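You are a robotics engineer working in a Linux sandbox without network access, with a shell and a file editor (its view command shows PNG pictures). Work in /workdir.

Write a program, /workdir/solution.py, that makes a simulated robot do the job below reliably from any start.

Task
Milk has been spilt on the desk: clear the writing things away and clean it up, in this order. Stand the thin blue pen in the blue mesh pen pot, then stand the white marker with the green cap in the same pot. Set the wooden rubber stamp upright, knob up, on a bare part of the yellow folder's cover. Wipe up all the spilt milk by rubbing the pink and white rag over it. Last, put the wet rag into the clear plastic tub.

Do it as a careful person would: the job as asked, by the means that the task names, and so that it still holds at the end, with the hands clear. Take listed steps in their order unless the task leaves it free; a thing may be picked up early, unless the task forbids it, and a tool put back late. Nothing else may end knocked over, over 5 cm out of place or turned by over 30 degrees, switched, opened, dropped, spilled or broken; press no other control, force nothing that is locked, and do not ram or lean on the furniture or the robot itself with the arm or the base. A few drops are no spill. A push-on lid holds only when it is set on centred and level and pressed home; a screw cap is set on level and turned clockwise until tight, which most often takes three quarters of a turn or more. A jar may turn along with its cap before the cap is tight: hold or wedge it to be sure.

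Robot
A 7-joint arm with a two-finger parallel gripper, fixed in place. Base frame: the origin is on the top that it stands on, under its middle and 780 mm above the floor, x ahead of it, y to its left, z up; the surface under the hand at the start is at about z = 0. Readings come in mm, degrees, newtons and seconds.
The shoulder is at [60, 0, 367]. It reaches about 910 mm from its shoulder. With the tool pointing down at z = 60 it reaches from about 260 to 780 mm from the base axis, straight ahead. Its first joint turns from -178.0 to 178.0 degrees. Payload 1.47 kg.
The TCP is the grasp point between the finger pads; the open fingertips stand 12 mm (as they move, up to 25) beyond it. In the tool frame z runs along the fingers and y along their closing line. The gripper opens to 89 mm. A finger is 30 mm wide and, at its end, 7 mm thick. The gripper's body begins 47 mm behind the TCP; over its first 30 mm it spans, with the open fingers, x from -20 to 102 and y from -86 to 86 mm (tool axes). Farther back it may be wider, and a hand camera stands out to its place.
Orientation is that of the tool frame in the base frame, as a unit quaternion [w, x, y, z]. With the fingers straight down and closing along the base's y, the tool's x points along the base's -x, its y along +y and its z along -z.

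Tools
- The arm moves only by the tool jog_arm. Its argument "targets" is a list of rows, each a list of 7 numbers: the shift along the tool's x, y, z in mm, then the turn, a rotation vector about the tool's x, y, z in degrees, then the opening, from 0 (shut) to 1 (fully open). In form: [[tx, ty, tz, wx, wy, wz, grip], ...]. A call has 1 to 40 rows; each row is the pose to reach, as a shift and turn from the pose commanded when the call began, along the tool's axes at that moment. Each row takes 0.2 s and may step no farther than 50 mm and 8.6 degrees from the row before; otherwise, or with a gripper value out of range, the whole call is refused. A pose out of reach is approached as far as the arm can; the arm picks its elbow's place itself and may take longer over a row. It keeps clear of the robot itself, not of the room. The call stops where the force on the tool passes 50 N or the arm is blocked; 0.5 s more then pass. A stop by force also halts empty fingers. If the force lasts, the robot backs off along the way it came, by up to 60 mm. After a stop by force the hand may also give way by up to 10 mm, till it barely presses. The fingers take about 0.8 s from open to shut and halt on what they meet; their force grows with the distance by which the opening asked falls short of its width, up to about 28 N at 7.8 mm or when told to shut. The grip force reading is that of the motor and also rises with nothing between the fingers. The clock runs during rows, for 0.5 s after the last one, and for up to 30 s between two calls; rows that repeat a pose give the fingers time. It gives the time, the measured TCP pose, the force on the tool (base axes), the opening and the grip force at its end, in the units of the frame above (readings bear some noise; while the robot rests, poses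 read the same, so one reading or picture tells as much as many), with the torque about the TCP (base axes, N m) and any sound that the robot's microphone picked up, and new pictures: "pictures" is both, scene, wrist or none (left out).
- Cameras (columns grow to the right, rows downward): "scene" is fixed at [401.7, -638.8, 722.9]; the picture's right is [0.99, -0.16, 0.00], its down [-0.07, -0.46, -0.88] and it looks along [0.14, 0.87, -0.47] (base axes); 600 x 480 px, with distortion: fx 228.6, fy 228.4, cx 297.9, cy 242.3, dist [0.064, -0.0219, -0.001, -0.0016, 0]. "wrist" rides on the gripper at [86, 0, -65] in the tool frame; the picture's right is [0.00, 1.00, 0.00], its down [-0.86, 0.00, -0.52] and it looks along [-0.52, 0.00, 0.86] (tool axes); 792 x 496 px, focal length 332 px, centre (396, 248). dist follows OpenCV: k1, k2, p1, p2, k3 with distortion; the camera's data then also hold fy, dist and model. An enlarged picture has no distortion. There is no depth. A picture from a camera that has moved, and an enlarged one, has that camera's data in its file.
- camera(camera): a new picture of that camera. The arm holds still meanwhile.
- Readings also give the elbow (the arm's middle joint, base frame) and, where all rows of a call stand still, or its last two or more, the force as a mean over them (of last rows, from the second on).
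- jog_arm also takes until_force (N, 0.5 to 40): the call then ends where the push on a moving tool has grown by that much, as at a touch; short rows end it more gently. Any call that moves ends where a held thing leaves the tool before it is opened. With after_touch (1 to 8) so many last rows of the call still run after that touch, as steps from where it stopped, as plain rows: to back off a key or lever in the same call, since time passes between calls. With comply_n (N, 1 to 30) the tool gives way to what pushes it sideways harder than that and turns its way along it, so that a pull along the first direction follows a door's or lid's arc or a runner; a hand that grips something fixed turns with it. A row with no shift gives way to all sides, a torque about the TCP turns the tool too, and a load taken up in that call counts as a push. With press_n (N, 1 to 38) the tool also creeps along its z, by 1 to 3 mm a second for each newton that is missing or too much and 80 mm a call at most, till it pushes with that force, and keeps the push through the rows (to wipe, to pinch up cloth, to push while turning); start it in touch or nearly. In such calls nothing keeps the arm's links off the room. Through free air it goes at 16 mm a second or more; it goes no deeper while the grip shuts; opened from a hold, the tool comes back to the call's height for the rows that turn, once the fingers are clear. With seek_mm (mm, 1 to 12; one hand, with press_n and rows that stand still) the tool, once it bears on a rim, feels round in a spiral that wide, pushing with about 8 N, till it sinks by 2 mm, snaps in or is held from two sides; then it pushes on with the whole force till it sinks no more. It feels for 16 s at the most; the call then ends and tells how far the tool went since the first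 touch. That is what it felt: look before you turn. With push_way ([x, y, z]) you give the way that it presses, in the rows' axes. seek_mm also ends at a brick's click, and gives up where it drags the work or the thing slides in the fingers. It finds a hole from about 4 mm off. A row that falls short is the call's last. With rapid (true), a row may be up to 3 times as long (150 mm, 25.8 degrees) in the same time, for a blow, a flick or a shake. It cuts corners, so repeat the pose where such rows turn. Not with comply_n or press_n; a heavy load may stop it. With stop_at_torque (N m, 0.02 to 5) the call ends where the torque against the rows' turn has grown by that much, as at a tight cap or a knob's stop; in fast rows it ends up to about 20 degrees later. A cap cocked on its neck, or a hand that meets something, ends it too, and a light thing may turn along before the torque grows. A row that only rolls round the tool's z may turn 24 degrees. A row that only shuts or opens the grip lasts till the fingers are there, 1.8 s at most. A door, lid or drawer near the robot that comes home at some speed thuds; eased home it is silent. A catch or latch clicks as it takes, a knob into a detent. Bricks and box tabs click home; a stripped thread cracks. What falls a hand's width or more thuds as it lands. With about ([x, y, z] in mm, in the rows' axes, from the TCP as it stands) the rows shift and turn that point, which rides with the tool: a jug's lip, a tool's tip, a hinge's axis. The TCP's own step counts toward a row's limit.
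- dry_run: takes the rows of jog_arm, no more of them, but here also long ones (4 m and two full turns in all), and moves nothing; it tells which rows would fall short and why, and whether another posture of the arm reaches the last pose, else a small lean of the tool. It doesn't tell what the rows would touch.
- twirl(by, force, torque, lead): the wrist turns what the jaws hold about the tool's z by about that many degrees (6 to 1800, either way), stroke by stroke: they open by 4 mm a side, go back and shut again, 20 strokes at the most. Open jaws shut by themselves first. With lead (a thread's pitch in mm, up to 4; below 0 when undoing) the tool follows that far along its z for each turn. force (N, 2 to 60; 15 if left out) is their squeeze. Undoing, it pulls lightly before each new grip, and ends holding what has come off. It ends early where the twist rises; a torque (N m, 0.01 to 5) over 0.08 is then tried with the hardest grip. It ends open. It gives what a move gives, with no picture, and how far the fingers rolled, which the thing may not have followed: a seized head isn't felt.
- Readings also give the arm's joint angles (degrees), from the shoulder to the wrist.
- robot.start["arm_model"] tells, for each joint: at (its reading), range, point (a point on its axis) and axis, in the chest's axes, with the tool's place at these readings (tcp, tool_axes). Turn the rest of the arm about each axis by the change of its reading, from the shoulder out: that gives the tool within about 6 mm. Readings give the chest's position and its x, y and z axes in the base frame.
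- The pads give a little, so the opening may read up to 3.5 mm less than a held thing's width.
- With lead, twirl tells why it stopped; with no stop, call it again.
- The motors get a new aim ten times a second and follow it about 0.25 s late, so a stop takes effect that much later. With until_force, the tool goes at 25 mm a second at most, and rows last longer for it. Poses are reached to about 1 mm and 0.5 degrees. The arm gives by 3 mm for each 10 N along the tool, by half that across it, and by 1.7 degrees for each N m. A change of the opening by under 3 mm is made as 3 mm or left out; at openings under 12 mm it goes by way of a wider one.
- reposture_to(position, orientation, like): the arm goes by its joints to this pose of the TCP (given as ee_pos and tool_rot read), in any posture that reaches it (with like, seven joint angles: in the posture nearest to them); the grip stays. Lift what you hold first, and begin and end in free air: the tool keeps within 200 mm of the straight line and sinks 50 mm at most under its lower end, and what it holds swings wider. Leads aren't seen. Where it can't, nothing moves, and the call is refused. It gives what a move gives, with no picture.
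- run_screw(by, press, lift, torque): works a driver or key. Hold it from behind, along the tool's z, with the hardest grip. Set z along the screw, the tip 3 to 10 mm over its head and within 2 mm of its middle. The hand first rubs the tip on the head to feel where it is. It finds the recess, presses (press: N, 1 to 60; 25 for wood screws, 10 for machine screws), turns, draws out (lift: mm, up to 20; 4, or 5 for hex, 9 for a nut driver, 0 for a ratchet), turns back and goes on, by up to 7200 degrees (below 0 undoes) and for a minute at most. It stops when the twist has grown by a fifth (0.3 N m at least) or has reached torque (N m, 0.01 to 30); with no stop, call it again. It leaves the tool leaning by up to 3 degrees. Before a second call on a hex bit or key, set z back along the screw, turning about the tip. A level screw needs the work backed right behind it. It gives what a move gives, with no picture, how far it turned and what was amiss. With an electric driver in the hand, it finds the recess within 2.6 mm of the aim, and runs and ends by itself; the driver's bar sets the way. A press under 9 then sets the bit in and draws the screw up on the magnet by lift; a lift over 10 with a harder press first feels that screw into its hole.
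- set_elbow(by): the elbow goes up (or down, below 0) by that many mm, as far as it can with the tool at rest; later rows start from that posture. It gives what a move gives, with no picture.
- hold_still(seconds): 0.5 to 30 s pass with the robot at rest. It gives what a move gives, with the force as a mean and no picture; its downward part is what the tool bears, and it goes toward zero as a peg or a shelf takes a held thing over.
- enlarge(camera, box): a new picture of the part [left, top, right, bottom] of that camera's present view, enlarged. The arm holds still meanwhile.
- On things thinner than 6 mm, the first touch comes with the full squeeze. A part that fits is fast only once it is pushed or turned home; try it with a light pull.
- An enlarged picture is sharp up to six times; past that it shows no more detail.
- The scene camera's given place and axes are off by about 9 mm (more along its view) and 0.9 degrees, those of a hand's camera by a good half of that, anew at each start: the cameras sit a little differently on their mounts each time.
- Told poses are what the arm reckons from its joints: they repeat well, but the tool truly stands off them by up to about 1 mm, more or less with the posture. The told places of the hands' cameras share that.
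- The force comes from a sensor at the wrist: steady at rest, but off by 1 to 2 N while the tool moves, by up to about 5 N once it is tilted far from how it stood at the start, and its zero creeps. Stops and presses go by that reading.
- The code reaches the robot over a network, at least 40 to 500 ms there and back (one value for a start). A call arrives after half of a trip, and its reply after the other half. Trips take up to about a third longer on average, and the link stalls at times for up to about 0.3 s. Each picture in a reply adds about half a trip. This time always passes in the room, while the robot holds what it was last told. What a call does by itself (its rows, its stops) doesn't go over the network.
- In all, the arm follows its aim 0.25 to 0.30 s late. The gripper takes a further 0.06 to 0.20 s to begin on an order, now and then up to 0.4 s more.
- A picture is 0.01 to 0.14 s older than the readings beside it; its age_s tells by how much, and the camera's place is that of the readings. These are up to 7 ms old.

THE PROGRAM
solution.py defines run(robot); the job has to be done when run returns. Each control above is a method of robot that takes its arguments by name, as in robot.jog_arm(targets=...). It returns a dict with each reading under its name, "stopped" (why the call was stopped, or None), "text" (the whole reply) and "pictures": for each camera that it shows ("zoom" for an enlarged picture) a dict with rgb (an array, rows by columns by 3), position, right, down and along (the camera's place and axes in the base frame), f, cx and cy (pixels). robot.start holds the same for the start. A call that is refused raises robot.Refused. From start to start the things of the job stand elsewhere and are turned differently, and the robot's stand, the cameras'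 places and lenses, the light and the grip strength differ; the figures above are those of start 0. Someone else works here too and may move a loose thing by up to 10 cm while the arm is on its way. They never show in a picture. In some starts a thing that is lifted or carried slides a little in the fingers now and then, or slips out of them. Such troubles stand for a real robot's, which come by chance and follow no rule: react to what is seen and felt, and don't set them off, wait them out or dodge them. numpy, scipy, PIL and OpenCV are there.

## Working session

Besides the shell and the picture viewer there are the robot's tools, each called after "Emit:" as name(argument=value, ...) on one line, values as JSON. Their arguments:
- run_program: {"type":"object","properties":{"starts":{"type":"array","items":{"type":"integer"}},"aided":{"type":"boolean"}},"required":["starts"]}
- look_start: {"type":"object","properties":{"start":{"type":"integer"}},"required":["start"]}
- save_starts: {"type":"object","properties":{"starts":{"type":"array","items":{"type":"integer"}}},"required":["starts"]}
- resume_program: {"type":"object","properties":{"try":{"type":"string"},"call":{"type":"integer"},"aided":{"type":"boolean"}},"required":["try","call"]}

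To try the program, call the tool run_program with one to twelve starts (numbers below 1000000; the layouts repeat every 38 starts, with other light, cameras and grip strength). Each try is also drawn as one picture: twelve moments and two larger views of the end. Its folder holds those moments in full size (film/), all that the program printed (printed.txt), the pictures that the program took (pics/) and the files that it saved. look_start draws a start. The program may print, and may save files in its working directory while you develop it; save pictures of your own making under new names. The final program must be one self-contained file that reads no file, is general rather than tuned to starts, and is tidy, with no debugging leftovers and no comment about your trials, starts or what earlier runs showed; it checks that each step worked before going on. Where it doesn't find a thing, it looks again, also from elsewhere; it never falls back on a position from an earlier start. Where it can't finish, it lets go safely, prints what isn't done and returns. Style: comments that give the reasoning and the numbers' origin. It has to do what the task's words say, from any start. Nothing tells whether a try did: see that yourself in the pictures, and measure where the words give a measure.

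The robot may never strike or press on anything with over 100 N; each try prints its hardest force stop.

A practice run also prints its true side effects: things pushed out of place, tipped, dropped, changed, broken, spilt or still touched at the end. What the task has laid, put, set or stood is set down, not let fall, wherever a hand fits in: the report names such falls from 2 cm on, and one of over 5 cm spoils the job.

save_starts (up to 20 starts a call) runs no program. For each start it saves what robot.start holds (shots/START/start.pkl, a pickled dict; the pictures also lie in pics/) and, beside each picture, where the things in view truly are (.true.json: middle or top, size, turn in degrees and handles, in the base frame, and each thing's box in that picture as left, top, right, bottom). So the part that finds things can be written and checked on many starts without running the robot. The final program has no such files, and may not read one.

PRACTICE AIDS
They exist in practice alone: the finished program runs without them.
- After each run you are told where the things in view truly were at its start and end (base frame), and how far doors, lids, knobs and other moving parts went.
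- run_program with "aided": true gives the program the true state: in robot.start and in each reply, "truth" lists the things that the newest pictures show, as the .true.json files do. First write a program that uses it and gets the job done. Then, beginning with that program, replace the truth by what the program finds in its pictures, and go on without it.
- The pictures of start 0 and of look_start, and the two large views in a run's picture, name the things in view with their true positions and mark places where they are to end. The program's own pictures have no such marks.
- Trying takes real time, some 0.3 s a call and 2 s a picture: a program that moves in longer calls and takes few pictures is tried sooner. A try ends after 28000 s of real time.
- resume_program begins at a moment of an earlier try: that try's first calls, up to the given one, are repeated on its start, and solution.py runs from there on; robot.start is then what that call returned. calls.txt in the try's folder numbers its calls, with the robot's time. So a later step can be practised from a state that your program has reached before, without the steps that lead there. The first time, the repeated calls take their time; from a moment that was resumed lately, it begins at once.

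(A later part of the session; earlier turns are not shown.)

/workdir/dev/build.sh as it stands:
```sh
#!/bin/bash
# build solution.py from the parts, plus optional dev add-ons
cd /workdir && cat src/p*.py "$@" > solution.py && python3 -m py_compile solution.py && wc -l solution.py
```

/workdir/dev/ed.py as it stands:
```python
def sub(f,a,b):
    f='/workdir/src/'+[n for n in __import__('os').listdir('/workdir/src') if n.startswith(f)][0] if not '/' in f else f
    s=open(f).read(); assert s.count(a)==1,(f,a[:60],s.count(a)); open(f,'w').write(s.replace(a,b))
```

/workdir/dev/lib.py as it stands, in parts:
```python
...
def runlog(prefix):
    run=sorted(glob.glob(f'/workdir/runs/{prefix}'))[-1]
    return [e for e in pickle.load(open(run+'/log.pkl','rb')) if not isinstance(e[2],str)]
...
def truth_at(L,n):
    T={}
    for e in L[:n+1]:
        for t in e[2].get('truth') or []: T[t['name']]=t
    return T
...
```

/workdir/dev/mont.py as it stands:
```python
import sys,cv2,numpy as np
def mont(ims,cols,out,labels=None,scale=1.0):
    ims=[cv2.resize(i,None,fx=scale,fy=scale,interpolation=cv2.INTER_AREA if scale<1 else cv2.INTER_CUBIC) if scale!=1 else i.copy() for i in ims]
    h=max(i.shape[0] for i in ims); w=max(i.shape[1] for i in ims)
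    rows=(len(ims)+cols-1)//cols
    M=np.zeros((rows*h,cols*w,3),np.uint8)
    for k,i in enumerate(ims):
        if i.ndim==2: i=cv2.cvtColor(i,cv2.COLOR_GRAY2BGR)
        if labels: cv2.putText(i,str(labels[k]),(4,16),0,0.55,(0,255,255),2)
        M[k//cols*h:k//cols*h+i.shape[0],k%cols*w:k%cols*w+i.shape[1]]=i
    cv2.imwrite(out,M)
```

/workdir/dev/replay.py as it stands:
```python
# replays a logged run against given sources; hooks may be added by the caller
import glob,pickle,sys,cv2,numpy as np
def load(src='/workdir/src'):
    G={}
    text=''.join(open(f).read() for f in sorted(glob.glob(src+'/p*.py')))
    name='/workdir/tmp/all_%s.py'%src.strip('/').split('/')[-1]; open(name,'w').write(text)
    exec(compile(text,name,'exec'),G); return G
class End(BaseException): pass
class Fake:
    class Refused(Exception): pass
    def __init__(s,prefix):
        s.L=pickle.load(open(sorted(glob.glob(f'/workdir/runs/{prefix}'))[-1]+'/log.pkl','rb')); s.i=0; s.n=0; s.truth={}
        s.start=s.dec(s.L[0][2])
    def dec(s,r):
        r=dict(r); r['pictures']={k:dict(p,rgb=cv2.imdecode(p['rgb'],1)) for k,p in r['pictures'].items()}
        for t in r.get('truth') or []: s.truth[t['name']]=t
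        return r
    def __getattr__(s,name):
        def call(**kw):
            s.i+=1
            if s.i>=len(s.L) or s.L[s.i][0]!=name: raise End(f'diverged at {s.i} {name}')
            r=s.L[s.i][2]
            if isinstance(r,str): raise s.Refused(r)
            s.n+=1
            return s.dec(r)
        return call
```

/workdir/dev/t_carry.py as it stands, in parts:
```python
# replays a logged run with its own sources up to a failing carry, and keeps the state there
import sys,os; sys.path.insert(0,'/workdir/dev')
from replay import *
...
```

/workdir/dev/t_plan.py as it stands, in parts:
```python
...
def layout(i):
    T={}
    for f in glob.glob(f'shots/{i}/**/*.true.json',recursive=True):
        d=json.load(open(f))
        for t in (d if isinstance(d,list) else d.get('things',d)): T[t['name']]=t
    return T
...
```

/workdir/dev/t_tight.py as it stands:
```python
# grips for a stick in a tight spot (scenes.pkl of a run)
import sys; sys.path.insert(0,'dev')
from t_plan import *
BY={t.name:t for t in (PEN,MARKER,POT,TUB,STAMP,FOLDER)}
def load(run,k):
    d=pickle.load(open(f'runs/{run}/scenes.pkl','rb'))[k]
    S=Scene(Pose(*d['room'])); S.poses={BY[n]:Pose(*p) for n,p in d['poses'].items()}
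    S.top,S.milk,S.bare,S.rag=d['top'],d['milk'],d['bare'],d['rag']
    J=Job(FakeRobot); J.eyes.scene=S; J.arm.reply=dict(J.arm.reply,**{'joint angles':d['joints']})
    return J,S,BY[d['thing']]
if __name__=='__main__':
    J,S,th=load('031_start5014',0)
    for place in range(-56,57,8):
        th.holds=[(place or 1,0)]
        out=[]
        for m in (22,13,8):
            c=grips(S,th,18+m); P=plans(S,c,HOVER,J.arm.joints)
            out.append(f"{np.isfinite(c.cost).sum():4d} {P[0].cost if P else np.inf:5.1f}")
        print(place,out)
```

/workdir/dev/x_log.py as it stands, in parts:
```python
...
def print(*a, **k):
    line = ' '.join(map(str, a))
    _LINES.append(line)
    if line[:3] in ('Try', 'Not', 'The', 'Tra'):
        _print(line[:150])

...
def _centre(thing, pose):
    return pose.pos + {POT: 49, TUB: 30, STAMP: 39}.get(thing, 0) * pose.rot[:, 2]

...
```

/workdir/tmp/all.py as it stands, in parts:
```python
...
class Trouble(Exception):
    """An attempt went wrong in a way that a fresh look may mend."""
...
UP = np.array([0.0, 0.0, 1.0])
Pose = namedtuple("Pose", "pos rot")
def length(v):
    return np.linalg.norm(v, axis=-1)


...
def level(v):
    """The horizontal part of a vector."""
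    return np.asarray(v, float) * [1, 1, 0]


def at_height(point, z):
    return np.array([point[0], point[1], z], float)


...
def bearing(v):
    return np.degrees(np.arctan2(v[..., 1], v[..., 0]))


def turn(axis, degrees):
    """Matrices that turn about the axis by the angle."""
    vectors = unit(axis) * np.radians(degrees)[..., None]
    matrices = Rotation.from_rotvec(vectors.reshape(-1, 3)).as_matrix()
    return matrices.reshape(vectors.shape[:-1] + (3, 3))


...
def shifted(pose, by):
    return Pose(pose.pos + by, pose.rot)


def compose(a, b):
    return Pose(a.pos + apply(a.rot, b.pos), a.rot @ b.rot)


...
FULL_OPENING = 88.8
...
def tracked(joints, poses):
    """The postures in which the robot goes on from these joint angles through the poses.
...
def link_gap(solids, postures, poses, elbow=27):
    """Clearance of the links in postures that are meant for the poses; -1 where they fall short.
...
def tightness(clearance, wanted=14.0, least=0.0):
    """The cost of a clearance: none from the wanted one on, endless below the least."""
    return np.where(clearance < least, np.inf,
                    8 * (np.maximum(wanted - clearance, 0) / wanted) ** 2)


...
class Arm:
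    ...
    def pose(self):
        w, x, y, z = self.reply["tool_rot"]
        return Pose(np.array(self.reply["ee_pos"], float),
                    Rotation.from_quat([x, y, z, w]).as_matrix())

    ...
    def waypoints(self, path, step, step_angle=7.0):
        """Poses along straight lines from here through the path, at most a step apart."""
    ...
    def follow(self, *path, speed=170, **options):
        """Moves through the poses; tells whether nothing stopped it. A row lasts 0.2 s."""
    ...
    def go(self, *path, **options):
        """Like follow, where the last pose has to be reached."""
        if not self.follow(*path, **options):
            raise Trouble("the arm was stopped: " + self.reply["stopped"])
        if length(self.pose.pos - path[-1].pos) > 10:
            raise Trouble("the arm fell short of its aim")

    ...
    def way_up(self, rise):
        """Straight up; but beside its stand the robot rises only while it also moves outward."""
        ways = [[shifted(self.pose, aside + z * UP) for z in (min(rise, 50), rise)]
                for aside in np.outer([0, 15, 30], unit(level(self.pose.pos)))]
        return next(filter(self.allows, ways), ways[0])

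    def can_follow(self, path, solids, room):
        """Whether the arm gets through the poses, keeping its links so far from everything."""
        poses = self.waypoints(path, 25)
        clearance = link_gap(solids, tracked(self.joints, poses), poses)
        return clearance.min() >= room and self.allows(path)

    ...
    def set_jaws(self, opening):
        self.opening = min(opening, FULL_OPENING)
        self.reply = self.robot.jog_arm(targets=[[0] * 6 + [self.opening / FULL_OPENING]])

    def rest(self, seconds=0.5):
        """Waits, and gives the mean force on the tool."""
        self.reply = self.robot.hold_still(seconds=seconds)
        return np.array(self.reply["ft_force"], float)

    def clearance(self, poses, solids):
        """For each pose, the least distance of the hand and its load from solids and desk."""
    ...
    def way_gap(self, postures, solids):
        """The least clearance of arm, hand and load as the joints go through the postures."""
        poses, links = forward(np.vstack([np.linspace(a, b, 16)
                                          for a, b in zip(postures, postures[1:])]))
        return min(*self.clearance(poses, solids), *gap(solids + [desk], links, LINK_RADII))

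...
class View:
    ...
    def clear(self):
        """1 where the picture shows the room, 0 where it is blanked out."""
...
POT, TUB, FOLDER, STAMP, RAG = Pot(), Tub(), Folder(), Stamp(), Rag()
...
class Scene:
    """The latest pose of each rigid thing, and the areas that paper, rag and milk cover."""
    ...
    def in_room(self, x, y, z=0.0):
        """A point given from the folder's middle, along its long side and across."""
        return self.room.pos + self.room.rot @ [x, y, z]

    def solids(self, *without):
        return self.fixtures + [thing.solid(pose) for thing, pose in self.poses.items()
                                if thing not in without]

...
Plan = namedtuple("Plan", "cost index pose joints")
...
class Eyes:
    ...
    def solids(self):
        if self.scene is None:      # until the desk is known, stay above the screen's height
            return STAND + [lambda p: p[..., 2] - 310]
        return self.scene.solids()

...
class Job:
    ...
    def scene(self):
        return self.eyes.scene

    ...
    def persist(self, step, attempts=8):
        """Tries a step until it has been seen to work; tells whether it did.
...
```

```bash
cd /workdir && for r in 020_start218 021_start241 031_start5014; do echo $r; done | xargs -P 2 -I{} python dev/t_carry.py {}; cat > dev/t_carry2.py <<'E'
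import sys; sys.path.insert(0,'dev')
from t_tight import *
BY['rag']=RAG
class Dry:
    Refused=RuntimeError
    def dry_run(s,targets): return {}
def state(run):
    d=pickle.load(open(f'tmp/carry_{run}.pkl','rb'))
    S=Scene(Pose(*d['room'])); S.poses={BY[n]:Pose(*p) for n,p in d['poses'].items()}
    S.top,S.milk,S.bare,S.rag=d['top'],d['milk'],d['bare'],d['rag']
    J=Job(FakeRobot); J.eyes.scene=S; J.eyes.fixed=d['fixed']; a=J.arm; a.reply=d['reply']; a.load,a.limp=d['load'],d['limp']; a.robot=Dry()
    J.held=BY[d['held']]; J.grip=Pose(*d['grip']) if d['grip'] else None
    return J,S,a,Plan(d['plan'][0],d['plan'][1],Pose(*d['plan'][2]),d['plan'][3]),d
if __name__=='__main__':
  for run in ('020_start218','021_start241','031_start5014'):
    J,S,a,plan,d=state(run); rise=d['rise']; solids=S.solids()
    print(run,d['held'],d['calls']); print(' from',a.pose.pos,a.joints,'\n to  ',plan.pose.pos+rise*UP,plan.joints)
    start,goal=a.pose,shifted(plan.pose,rise*UP)
    print(' ends',a.clearance(start,solids),a.clearance(goal,solids))
    for height in max(start.pos[2], goal.pos[2]) + np.arange(0, 160, 25):
        path=[Pose(at_height(end.pos,height),end.rot) for end in (start,goal)]+[goal]
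        poses=a.waypoints(path+[plan.pose],25); q=tracked(a.joints,poses); lg=link_gap(solids,q,poses)
        print('  h',round(height),'clear %.1f'%a.clearance(a.waypoints(path,12),solids).min(),'link %.1f'%lg.min(),lg.argmin(),len(lg),q[lg.argmin()].round())
    st=a.joints; print(' direct',a.way_gap([st,plan.joints],solids))
    for size,(sh,el) in itertools.product((8,16,26,38),((-1,0),(1,-1.3))):
        dt=size*np.array([0,sh,0,el,0,0,0]); print('  ',size,sh,[round(a.way_gap(w,solids)) for w in [[st,st+s*(plan.joints-st)+dt,plan.joints] for s in (.5,.25,.75)]+[[st,st+dt,plan.joints+dt,plan.joints]]])
E
python dev/t_carry2.py
```

```text
020_start218 kept at 79
020_start218 
021_start241 kept at 238
021_start241 
031_start5014 kept at 106
031_start5014 
020_start218 marker [('reposture_to', 'it found no way there; nothing moved')]
 from [222.4 426.   87.2] [ 53.6  43.2  38.1 117.9 103.1 -43.9 -69.3] 
 to   [423.95 422.85 241.51] [29.99 47.19  0.   74.48 46.31 97.62 40.11]
 ends 47.80763057827751 26.61214704066716
  h 242 clear 25.3 link -1.0 16 27 [  34.   81.   62.   19.  155. -100. -123.]
  h 267 clear 26.6 link -1.0 17 28 [  35.   79.   63.   17.  155. -103. -122.]
  h 292 clear 26.6 link -1.0 17 30 [  30.   70.   61.   36.  157.  -96. -120.]
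  h 317 clear 26.6 link -1.0 18 32 [  34.   70.   61.   26.  156. -102. -120.]
  h 342 clear 26.6 link -1.0 18 34 [  31.   62.   61.   39.  156.  -97. -119.]
  h 367 clear 26.6 link -1.0 18 36 [  30.   56.   61.   46.  154.  -95. -118.]
  h 392 clear 26.6 link -1.0 19 38 [  36.   58.   61.   35.  152. -102. -119.]
 direct 23.809450588514885
   8 -1 [22, 23, 25, 27]
   8 1 [15, 17, 14, 4]
   16 -1 [27, 27, 27, 27]
   16 1 [14, 10, 12, -6]
   26 -1 [27, 27, 27, 27]
   26 1 [13, -23, 12, -49]
   38 -1 [27, 27, 27, 27]
   38 1 [-2, -67, 12, -107]
021_start241 rag [('reposture_to', None), ('reposture_to', None)]
 from [ 642.6 -135.7  234.3] [ -26.7   56.6    2.    51.4   29.3  100.1 -132.4] 
 to   [400.22  70.78 239.62] [  69.39  -27.79  -56.49  146.97  -28.67   53.96 -159.08]
 ends 64.30000000000001 29.726070879627528
  h 240 clear -2.0 link -1.0 10 24 [ -12.    3.    9.  127.    9.   61. -177.]
  h 265 clear -0.3 link -1.0 11 25 [ -12.    1.   10.  125.    9.   65. -177.]
  h 290 clear 11.6 link -1.0 12 27 [ -12.   -1.   10.  123.    9.   69. -176.]
  h 315 clear 29.4 link -1.0 13 29 [ -12.   -2.   10.  120.    9.   73. -176.]
  h 340 clear 29.7 link -1.0 14 31 [ -11.   -3.    8.  117.    9.   77. -175.]
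  h 365 clear 29.7 link -1.0 4 33 [ -28.   61.    5.   26.   30.  118. -121.]
  h 390 clear 29.7 link -1.0 4 35 [ -28.   62.    5.   25.   30.  118. -121.]
 direct 24.126296510663963
   8 -1 [30, 30, 30, 30]
   8 1 [23, 24, 23, 24]
   16 -1 [30, 30, 30, 30]
   16 1 [24, 21, 23, 11]
   26 -1 [30, 30, 30, 30]
   26 1 [22, 24, 22, -23]
   38 -1 [30, 30, 30, 30]
   38 1 [30, -1, 21, -63]
031_start5014 stamp []
 from [390.2 -29.4 127.9] [  8.2   6.    0.3 149.7 -46.1  41.9 -37.1] 
 to   [650.06 302.61 137.94] [   9.3    55.97    0.     83.55  -98.77  -35.65 -114.65]
 ends 17.66498970744703 37.812862035566084
  h 138 clear -4.9 link -1.0 18 26 [  -9.   39.   31.  107. -182.    3.  -16.]
  h 163 clear 17.9 link -1.0 19 27 [ -11.   36.   33.  107. -177.    0.  -20.]
  h 188 clear 21.7 link -1.0 21 29 [ -15.   40.   39.  101. -177.   -7.  -29.]
  h 213 clear 17.5 link -1.0 24 31 [ -15.   50.   44.   84. -176.  -20.  -45.]
  h 238 clear 21.6 link 108.6 6 33 [ 12. -13.   4. 149. -38.  52. -57.]
  h 263 clear 21.5 link 101.6 7 35 [ 13. -16.   4. 147. -36.  56. -60.]
  h 288 clear 21.5 link -1.0 24 37 [ -37.   23.   52.  126.  -66.   -4. -133.]
 direct -10.51537415153446
   8 -1 [-1, -4, -5, 1]
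   8 1 [-11, -12, -11, -10]
   16 -1 [1, -2, -2, 0]
   16 1 [-10, -11, -12, -12]
   26 -1 [0, -8, -4, 0]
   26 1 [-11, -12, -10, -38]
   38 -1 [-3, 0, -2, 0]
   38 1 [-22, -19, -32, -56]
```

```bash
cd /workdir && cat > dev/t_landed.py <<'E'
# where dropped things came to lie (aided logs), relative to tub and pot
import sys; sys.path.insert(0,'dev')
from lib import *
for run in sorted(glob.glob('runs/0*')):
    if not os.path.exists(run+'/log.pkl') or 'left the tool' not in open(run+'/printed.txt').read(): continue
    L=runlog(run[5:])
    for n,e in enumerate(L):
        if 'left the tool' in (e[2].get('stopped') or ''):
            A,B=truth_at(L,max(n-1,0)),truth_at(L,min(n+18,len(L)-1))
            for k in ('pen','marker pen','rubber stamp','pink rag'):
                if k in A and A[k]['centre'][2]>B[k]['centre'][2]+25 or (k in A and length(np.array(A[k]['centre'])-B[k]['centre'])>15):
                    tub=B['clear tub']; c=np.array(B[k]['centre'],float)
                    loc=(c-tub['centre'])@turn(UP,tub['yaw']+90.)
                    print(run[5:],n,k,'from',np.array(e[2]['ee_pos']).round(),'to',c,'in tub axes',loc[:2].round(),'pot',round(length(level(c-B['pen pot']['centre']))),'slid',round(length(level(c-e[2]['ee_pos']))))
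E
python dev/t_landed.py
```

```text
012_start39 36 pen from [450. -77. 241.] to [446. -82.  63.] in tub axes [-70. 143.] pot 5 slid 7
012_start43 50 pen from [730.  16. 192.] to [693.  14.   6.] in tub axes [-277.  105.] pot 270 slid 38
014_start0 70 marker pen from [632.  84. 244.] to [664.  51.  10.] in tub axes [  22. -160.] pot 182 slid 46
017_start88 63 pen from [781. -86. 243.] to [826. -79.   6.] in tub axes [-149. -326.] pot 174 slid 46
019_start156 78 marker pen from [ 460. -520.  242.] to [ 491. -503.   10.] in tub axes [-164.  130.] pot 128 slid 35
019_start162 130 rubber stamp from [ 566. -290.  229.] to [ 534. -289.   40.] in tub axes [ 103. -132.] pot 185 slid 32
020_start214 35 pen from [748. -43. 243.] to [ 802. -115.    4.] in tub axes [ 490. -202.] pot 278 slid 90
020_start221 226 rubber stamp from [ 340. -178.  158.] to [ 278. -138.   16.] in tub axes [-137.   67.] pot 282 slid 74
022_start278 38 pen from [797. -91. 197.] to [845. -81.   6.] in tub axes [-151. -345.] pot 192 slid 49
022_start278 76 pen from [798. -99. 215.] to [831. -83.   6.] in tub axes [-153. -331.] pot 181 slid 36
031_start5014 109 rubber stamp from [407.  -3. 303.] to [372.  -6.  16.] in tub axes [105. -97.] pot 123 slid 36
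```

```bash
cd /workdir && cp -r src bak/src10 && python - <<'E'
import sys; sys.path.insert(0,'/workdir/dev')
from ed import sub
sub('p2','''            if self.clearance(self.waypoints(path, 12), solids).min() >= enough:
                if not self.can_follow(path + [plan.pose], solids, 15):
                    break
                self.go(*path)
''','''            if self.clearance(self.waypoints(path, 12), solids).min() >= enough \\
                    and self.can_follow(path + [plan.pose], solids, 15):
                self.go(*path)
''')
sub('p6','''tightness(margin, 28) + 0.3 * (spots[:, 2] - spots[:, 2].min()), 18)''','''tightness(margin, 28) + spots[:, 2] - spots[:, 2].min(), 18)''')
E
python - <<'E'
import sys,os; sys.path.insert(0,'/workdir/dev'); os.chdir('/workdir')
from t_plan import *
table={tuple(round(x) for x in layout(i)['pen pot']['centre'][:2]):i for i in range(38)}
print(len(table))
open('dev/x_drop.py','w').write('''

# ---- development add-on: stages a dropped thing, to try the recovery from there ----
_LAYOUTS = %r
exec(open_plan) if False else None
''' .replace("exec(open_plan) if False else None\n","")% table + '''
def _spot(scene, where):
    tub = scene.poses[TUB]
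    return {'tub': tub.pos, 'rim': tub.pos + tub.rot @ [0, 55, 0], 'wall': tub.pos + tub.rot @ [0, -85, 0], 'pot': scene.poses[POT].pos,
            'milk': scene.chart.points[scene.milk].mean(0), 'rag': scene.chart.points[scene.rag].mean(0),
            'paper': scene.in_room(-50, -50), 'cover': scene.in_room(100, -50), 'edge': scene.in_room(40, -185)}[where]
_bring = Job.bring_over
def _dropping(self, destination, target, opening):
    if _stage and self.held.name == _stage[0]:
        arm, where = self.arm, _stage[1]
        _stage.clear()
        middle = np.zeros(3) if self.held is RAG else _centre(self.held, compose(arm.pose, self.grip)) - arm.pose.pos
        rot, spot = arm.pose.rot, _spot(self.scene, where) - level(middle)
        high = 300 if self.held is RAG else 230
        arm.go(*arm.way_up(high - arm.pose.pos[2]))
        rot = turn(UP, bearing(spot) - bearing(arm.pose.pos)) @ rot
        spot = _spot(self.scene, where) - level(rot @ arm.pose.rot.T @ middle)
        arm.go(Pose(at_height(spot, high), rot))
        if self.held is not RAG:
            arm.follow(Pose(at_height(spot, 150), rot), until_force=4)
        arm.set_jaws(FULL_OPENING)
        arm.rest(2.0)
        raise Trouble(f'STAGED {self.held.name} over {where}')
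    return _bring(self, destination, target, opening)
Job.bring_over = _dropping
_stage, _whole = [], _run
def _staged(robot):
    job = Job(robot)
    job.persist(lambda: None)
    pot = job.scene.poses[POT].pos[:2]
    number = _LAYOUTS[min(_LAYOUTS, key=lambda key: length(pot - key))]
    _stage.extend(_STAGES[number])
    steps = {'pen': [job.stand_pen], 'marker': [job.stand_marker], 'stamp': [job.set_stamp], 'rag': [job.stand_pen, job.stand_marker, job.wipe_milk, job.stow_rag]}[_stage[0]]
    print('The steps:', *_stage, [job.persist(step) for step in steps])
_run = _staged
''')
E
cat > dev/x_stages.py <<'E'
_STAGES = {0: ('stamp', 'tub'), 1: ('pen', 'tub'), 3: ('marker', 'tub'), 6: ('pen', 'rag'), 9: ('marker', 'milk'), 10: ('stamp', 'paper'), 11: ('stamp', 'rim'), 13: ('marker', 'rim')}
E
dev/build.sh dev/x_log.py dev/x_drop.py dev/x_stages.py
```

```text
37
2554 solution.py
```

Emit:
run_program(starts=[304,305,307,310], aided=true)

```text
start 304: the program ran to its end; ended at 326 s after 241 calls; force stops 0; side effects: stamp tipped; stamp was dropped, not set down; rubber stamp was let fall 10 cm into its place; picture: runs/036_start304/film.png
truly, at the start (base frame, mm): pen middle [765.0, -99.0, 5.0], turned -153.0 degrees; pen pot middle [550.0, -91.0, 49.0], turned -139.0 degrees; marker pen middle [677.0, 70.0, 9.0], turned 126.0 degrees; rubber stamp middle [406.0, -73.0, 39.0], turned -75.0 degrees; yellow folder middle [603.0, 370.0, 25.0], turned 6.0 degrees; pink rag middle [867.0, 219.0, 8.0], its own corners [[801.0, 137.0, 1.0], [923.0, 185.0, 1.0], [942.0, 296.0, 5.0], [790.0, 297.0, 1.0]], 46% lying open; clear tub middle [505.0, 77.0, 30.0], turned -17.0 degrees
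truly, at the end (base frame, mm): pen middle [765.0, -99.0, 5.0], turned -153.0 degrees; pen pot middle [550.0, -91.0, 49.0], turned -139.0 degrees; marker pen middle [677.0, 70.0, 9.0], turned 126.0 degrees; rubber stamp middle [477.0, 41.0, 20.0], turned -66.0 degrees; yellow folder middle [603.0, 370.0, 25.0], turned 6.0 degrees; pink rag middle [867.0, 219.0, 8.0], its own corners [[801.0, 137.0, 1.0], [923.0, 185.0, 1.0], [942.0, 296.0, 5.0], [790.0, 297.0, 1.0]], 46% lying open; clear tub middle [505.0, 77.0, 30.0], turned -17.0 degrees; video lead middle [496.0, 307.0, 4.0]; lower blue folder cover middle [612.0, 324.0, 16.0], turned to -0.0 degrees (shut 0.0, open 178.0); bottom paper sheet middle [537.0, 338.0, 25.0], its own corners [[446.0, 226.0, 14.0], [642.0, 239.0, 15.0], [628.0, 450.0, 36.0], [432.0, 436.0, 35.0]], 100% lying open; top paper sheet middle [535.0, 339.0, 26.0], its own corners [[449.0, 224.0, 14.0], [644.0, 244.0, 16.0], [622.0, 454.0, 37.0], [427.0, 433.0, 35.0]], 100% lying open; lower blue folder middle [613.0, 323.0, 14.0], turned 4.0 degrees; middle paper sheet middle [535.0, 340.0, 26.0], its own corners [[452.0, 222.0, 14.0], [646.0, 248.0, 17.0], [617.0, 458.0, 37.0], [423.0, 431.0, 35.0]], 100% lying open; upper blue folder cover middle [605.0, 339.0, 21.0], turned to -0.0 degrees (shut 0.0, open 178.0); upper blue folder middle [606.0, 338.0, 19.0], turned 4.0 degrees; yellow folder cover middle [603.0, 371.0, 27.0], turned to -0.0 degrees (shut 0.0, open 178.0)
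truly, parts that move: computer power button slides from 0 (shut) to 2 (open) mm: -0 at the start, -0 to -0 on the way, -0 at the end; lower blue folder cover turns from 0 (shut) to 178 (open) degrees: -0 at the start, -0 to -0 on the way, -0 at the end; upper blue folder cover turns from 0 (shut) to 178 (open) degrees: -0 at the start, -0 to -0 on the way, -0 at the end; yellow folder cover turns from 0 (shut) to 178 (open) degrees: -0 at the start, -0 to -0 on the way, -0 at the end
Trying again: STAGED stamp over tub
Trying again: the stamp is nowhere to be seen
Trying again: the stamp can't be reached
Trying again: the stamp is nowhere to be seen
Trying again: the stamp is nowhere to be seen
Trying again: the stamp can't be reached
Trying again: the stamp can't be reached
Trying again: the stamp can't be reached
The steps: stamp tub [False]

start 305: the program ran to its end; ended at 205 s after 137 calls; force stops 0; side effects: none; picture: runs/036_start305/film.png
truly, at the start (base frame, mm): pen middle [776.0, -81.0, 5.0], turned -13.0 degrees; pen pot middle [451.0, -81.0, 49.0], turned -82.0 degrees; marker pen middle [575.0, 7.0, 9.0], turned -108.0 degrees; rubber stamp middle [248.0, -3.0, 39.0], turned -13.0 degrees; yellow folder middle [553.0, 370.0, 25.0], turned 6.0 degrees; pink rag middle [817.0, 219.0, 8.0], its own corners [[751.0, 137.0, 1.0], [873.0, 185.0, 1.0], [892.0, 296.0, 5.0], [740.0, 297.0, 1.0]], 46% lying open; clear tub middle [391.0, 68.0, 30.0], turned 84.0 degrees
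truly, at the end (base frame, mm): pen middle [432.0, -96.0, 73.0], turned -143.0 degrees; pen pot middle [451.0, -81.0, 49.0], turned -82.0 degrees; marker pen middle [575.0, 7.0, 9.0], turned -108.0 degrees; rubber stamp middle [248.0, -3.0, 39.0], turned -13.0 degrees; yellow folder middle [553.0, 370.0, 25.0], turned 6.0 degrees; pink rag middle [817.0, 219.0, 8.0], its own corners [[751.0, 137.0, 1.0], [873.0, 185.0, 1.0], [892.0, 296.0, 5.0], [740.0, 297.0, 1.0]], 46% lying open; clear tub middle [391.0, 68.0, 30.0], turned 84.0 degrees; video lead middle [446.0, 307.0, 4.0]; crumpled plastic bag middle [262.0, 246.0, 4.0], its own corners [[159.0, 159.0, 7.0], [348.0, 169.0, 0.0], [366.0, 330.0, 1.0], [166.0, 328.0, 0.0]], 80% lying open; near power lead middle [246.0, 236.0, 6.0]; near lead plug middle [267.0, 259.0, 20.0], turned 125.0 degrees; bottom paper sheet middle [487.0, 338.0, 25.0], its own corners [[396.0, 226.0, 14.0], [592.0, 239.0, 15.0], [578.0, 450.0, 36.0], [382.0, 436.0, 35.0]], 100% lying open; top paper sheet middle [485.0, 339.0, 26.0], its own corners [[399.0, 224.0, 14.0], [594.0, 244.0, 16.0], [572.0, 454.0, 37.0], [377.0, 433.0, 35.0]], 100% lying open; middle paper sheet middle [485.0, 340.0, 26.0], its own corners [[402.0, 222.0, 14.0], [596.0, 248.0, 17.0], [567.0, 458.0, 37.0], [373.0, 431.0, 35.0]], 100% lying open; lower blue folder cover middle [562.0, 324.0, 16.0], turned to -0.0 degrees (shut 0.0, open 178.0); lower blue folder middle [563.0, 323.0, 14.0], turned 4.0 degrees
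truly, parts that move: computer power button slides from 0 (shut) to 2 (open) mm: -0 at the start, -0 to -0 on the way, -0 at the end; lower blue folder cover turns from 0 (shut) to 178 (open) degrees: -0 at the start, -0 to -0 on the way, -0 at the end; upper blue folder cover turns from 0 (shut) to 178 (open) degrees: -0 at the start, -0 to -0 on the way, -0 at the end; yellow folder cover turns from 0 (shut) to 178 (open) degrees: -0 at the start, -0 to -0 on the way, -0 at the end
Trying again: STAGED pen over tub
Trying again: there is no way to carry the pen
The steps: pen tub [True]

start 307: the program ran to its end; ended at 223 s after 119 calls; force stops 0; side effects: none; picture: runs/036_start307/film.png
truly, at the start (base frame, mm): pen middle [455.0, -582.0, 5.0], turned 124.0 degrees; pen pot middle [405.0, -429.0, 49.0], turned -155.0 degrees; marker pen middle [477.0, -357.0, 9.0], turned -22.0 degrees; rubber stamp middle [81.0, -177.0, 39.0], turned -45.0 degrees; yellow folder middle [653.0, -129.0, 25.0], turned -39.0 degrees; pink rag middle [732.0, -422.0, 8.0], its own corners [[628.0, -434.0, 1.0], [748.0, -486.0, 1.0], [840.0, -421.0, 5.0], [733.0, -313.0, 1.0]], 46% lying open; clear tub middle [205.0, -266.0, 30.0], turned -69.0 degrees
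truly, at the end (base frame, mm): pen middle [455.0, -582.0, 5.0], turned 124.0 degrees; pen pot middle [405.0, -429.0, 49.0], turned -155.0 degrees; marker pen middle [407.0, -446.0, 70.0], turned 67.0 degrees; rubber stamp middle [81.0, -177.0, 39.0], turned -45.0 degrees; yellow folder middle [653.0, -129.0, 25.0], turned -39.0 degrees; pink rag middle [732.0, -422.0, 8.0], its own corners [[628.0, -434.0, 1.0], [748.0, -486.0, 1.0], [840.0, -421.0, 5.0], [733.0, -313.0, 1.0]], 46% lying open; clear tub middle [206.0, -265.0, 30.0], turned -69.0 degrees; lower blue folder cover middle [627.0, -168.0, 16.0], turned to -0.0 degrees (shut 0.0, open 178.0); lower blue folder middle [626.0, -169.0, 14.0], turned -41.0 degrees; upper blue folder cover middle [633.0, -153.0, 21.0], turned to -0.0 degrees (shut 0.0, open 178.0); upper blue folder middle [632.0, -153.0, 19.0], turned -41.0 degrees
truly, parts that move: computer power button slides from 0 (shut) to 2 (open) mm: -0 at the start, -0 to -0 on the way, -0 at the end; lower blue folder cover turns from 0 (shut) to 178 (open) degrees: -0 at the start, -0 to -0 on the way, -0 at the end; upper blue folder cover turns from 0 (shut) to 178 (open) degrees: -0 at the start, -0 to -0 on the way, -0 at the end; yellow folder cover turns from 0 (shut) to 178 (open) degrees: -0 at the start, -0 to -0 on the way, -0 at the end
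Trying again: STAGED marker over tub
The steps: marker tub [True]

start 310: the program ran to its end; ended at 145 s after 104 calls; force stops 0; side effects: none; picture: runs/036_start310/film.png
truly, at the start (base frame, mm): pen middle [576.0, -79.0, 5.0], turned 37.0 degrees; pen pot middle [445.0, -74.0, 49.0], turned -86.0 degrees; marker pen middle [587.0, 120.0, 9.0], turned -135.0 degrees; rubber stamp middle [256.0, -46.0, 39.0], turned -20.0 degrees; yellow folder middle [553.0, 370.0, 25.0], turned 6.0 degrees; pink rag middle [817.0, 219.0, 8.0], its own corners [[751.0, 137.0, 1.0], [873.0, 185.0, 1.0], [892.0, 296.0, 5.0], [740.0, 297.0, 1.0]], 46% lying open; clear tub middle [450.0, 70.0, 30.0], turned 0.0 degrees
truly, at the end (base frame, mm): pen middle [448.0, -79.0, 62.0], turned 91.0 degrees; pen pot middle [445.0, -74.0, 49.0], turned -86.0 degrees; marker pen middle [587.0, 120.0, 9.0], turned -135.0 degrees; rubber stamp middle [256.0, -46.0, 39.0], turned -20.0 degrees; yellow folder middle [553.0, 370.0, 25.0], turned 6.0 degrees; pink rag middle [817.0, 219.0, 8.0], its own corners [[751.0, 137.0, 1.0], [873.0, 185.0, 1.0], [892.0, 296.0, 5.0], [740.0, 297.0, 1.0]], 46% lying open; clear tub middle [450.0, 70.0, 30.0], turned 0.0 degrees; near power lead middle [246.0, 236.0, 6.0]; crumpled plastic bag middle [262.0, 246.0, 4.0], its own corners [[159.0, 159.0, 7.0], [348.0, 169.0, 0.0], [366.0, 330.0, 1.0], [166.0, 328.0, 0.0]], 80% lying open; near lead plug middle [267.0, 259.0, 20.0], turned 125.0 degrees; video lead middle [446.0, 307.0, 4.0]; near lead connector middle [232.0, 304.0, 9.0], turned -84.0 degrees; near video lead plug middle [319.0, 337.0, 8.0], turned -98.0 degrees; top paper sheet middle [485.0, 339.0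, 26.0], its own corners [[399.0, 224.0, 14.0], [594.0, 244.0, 16.0], [572.0, 454.0, 37.0], [377.0, 433.0, 35.0]], 100% lying open; bottom paper sheet middle [487.0, 338.0, 25.0], its own corners [[396.0, 226.0, 14.0], [592.0, 239.0, 15.0], [578.0, 450.0, 36.0], [382.0, 436.0, 35.0]], 100% lying open; middle paper sheet middle [485.0, 340.0, 26.0], its own corners [[402.0, 222.0, 14.0], [596.0, 248.0, 17.0], [567.0, 458.0, 37.0], [373.0, 431.0, 35.0]], 100% lying open
truly, parts that move: computer power button slides from 0 (shut) to 2 (open) mm: -0 at the start, -0 to -0 on the way, -0 at the end; lower blue folder cover turns from 0 (shut) to 178 (open) degrees: -0 at the start, -0 to -0 on the way, -0 at the end; upper blue folder cover turns from 0 (shut) to 178 (open) degrees: -0 at the start, -0 to -0 on the way, -0 at the end; yellow folder cover turns from 0 (shut) to 178 (open) degrees: -0 at the start, -0 to -0 on the way, -0 at the end
Trying again: the arm fell short of its aim
The steps: pen rag [True]
```

```bash
cd /workdir && md5sum solution.py bak/solution_v3.py && wc -l solution.py bak/solution_v3.py && cat dev/build.sh && diff -r src bak/src10; ls runs | tail -20; ls runs/036_start304
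```

```text
367f7db37e84eb0ba74d9f277b7c9028  solution.py
1a7228dfc1e7015747814a3e7b7352eb  bak/solution_v3.py
  2554 solution.py
  2367 bak/solution_v3.py
  4921 total
#!/bin/bash
# build solution.py from the parts, plus optional dev add-ons
cd /workdir && cat src/p*.py "$@" > solution.py && python3 -m py_compile solution.py && wc -l solution.py
diff -r src/p2_arm.py bak/src10/p2_arm.py
217,218c217,219
<             if self.clearance(self.waypoints(path, 12), solids).min() >= enough \
<                     and self.can_follow(path + [plan.pose], solids, 15):
---
>             if self.clearance(self.waypoints(path, 12), solids).min() >= enough:
>                 if not self.can_follow(path + [plan.pose], solids, 15):
>                     break
diff -r src/p6_plan.py bak/src10/p6_plan.py
136c136
<     cost = np.repeat(tightness(margin, 28) + spots[:, 2] - spots[:, 2].min(), 18)
---
>     cost = np.repeat(tightness(margin, 28) + 0.3 * (spots[:, 2] - spots[:, 2].min()), 18)
030_start5020
030_start5021
031_start5014
032_start5014
033_start5013
034_start5013
035_start5022
035_start5023
035_start5024
035_start5025
035_start5026
035_start5027
035_start5028
035_start5029
035_start5030
035_start5031
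036_start304
036_start305
036_start307
036_start310
calls.txt
film
film.png
log.pkl
log.txt
pics
printed.txt
solution.py
```

```bash
cd /workdir; cat dev/x_stages.py; cat dev/x_drop.py
```

```text
_STAGES = {0: ('stamp', 'tub'), 1: ('pen', 'tub'), 3: ('marker', 'tub'), 6: ('pen', 'rag'), 9: ('marker', 'milk'), 10: ('stamp', 'paper'), 11: ('stamp', 'rim'), 13: ('marker', 'rim')}


# ---- development add-on: stages a dropped thing, to try the recovery from there ----
_LAYOUTS = {(550, -91): 0, (451, -81): 1, (580, 38): 2, (405, -429): 3, (402, -412): 4, (443, -87): 5, (445, -74): 6, (247, -371): 7, (567, -13): 8, (641, -20): 9, (393, -408): 10, (523, -95): 11, (679, 15): 12, (605, 15): 13, (583, -53): 14, (597, 0): 15, (491, -77): 16, (606, -8): 17, (488, -84): 18, (226, -353): 19, (623, 21): 20, (414, -69): 21, (474, -77): 22, (641, -38): 23, (526, -84): 24, (530, -74): 25, (500, -88): 26, (605, -65): 29, (405, 432): 28, (464, -85): 30, (284, -420): 31, (553, 7): 32, (455, -100): 33, (395, -82): 34, (416, -83): 35, (530, -88): 36, (403, -82): 37}

def _spot(scene, where):
    tub = scene.poses[TUB]
    return {'tub': tub.pos, 'rim': tub.pos + tub.rot @ [0, 55, 0], 'wall': tub.pos + tub.rot @ [0, -85, 0], 'pot': scene.poses[POT].pos,
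            'milk': scene.chart.points[scene.milk].mean(0), 'rag': scene.chart.points[scene.rag].mean(0),
            'paper': scene.in_room(-50, -50), 'cover': scene.in_room(100, -50), 'edge': scene.in_room(40, -185)}[where]
_bring = Job.bring_over
def _dropping(self, destination, target, opening):
    if _stage and self.held.name == _stage[0]:
        arm, where = self.arm, _stage[1]
        _stage.clear()
        middle = np.zeros(3) if self.held is RAG else _centre(self.held, compose(arm.pose, self.grip)) - arm.pose.pos
        rot, spot = arm.pose.rot, _spot(self.scene, where) - level(middle)
        high = 300 if self.held is RAG else 230
        arm.go(*arm.way_up(high - arm.pose.pos[2]))
        rot = turn(UP, bearing(spot) - bearing(arm.pose.pos)) @ rot
        spot = _spot(self.scene, where) - level(rot @ arm.pose.rot.T @ middle)
        arm.go(Pose(at_height(spot, high), rot))
        if self.held is not RAG:
            arm.follow(Pose(at_height(spot, 150), rot), until_force=4)
        arm.set_jaws(FULL_OPENING)
        arm.rest(2.0)
        raise Trouble(f'STAGED {self.held.name} over {where}')
    return _bring(self, destination, target, opening)
Job.bring_over = _dropping
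_stage, _whole = [], _run
def _staged(robot):
    job = Job(robot)
    job.persist(lambda: None)
    pot = job.scene.poses[POT].pos[:2]
    number = _LAYOUTS[min(_LAYOUTS, key=lambda key: length(pot - key))]
    _stage.extend(_STAGES[number])
    steps = {'pen': [job.stand_pen], 'marker': [job.stand_marker], 'stamp': [job.set_stamp], 'rag': [job.stand_pen, job.stand_marker, job.wipe_milk, job.stow_rag]}[_stage[0]]
    print('The steps:', *_stage, [job.persist(step) for step in steps])
_run = _staged
```

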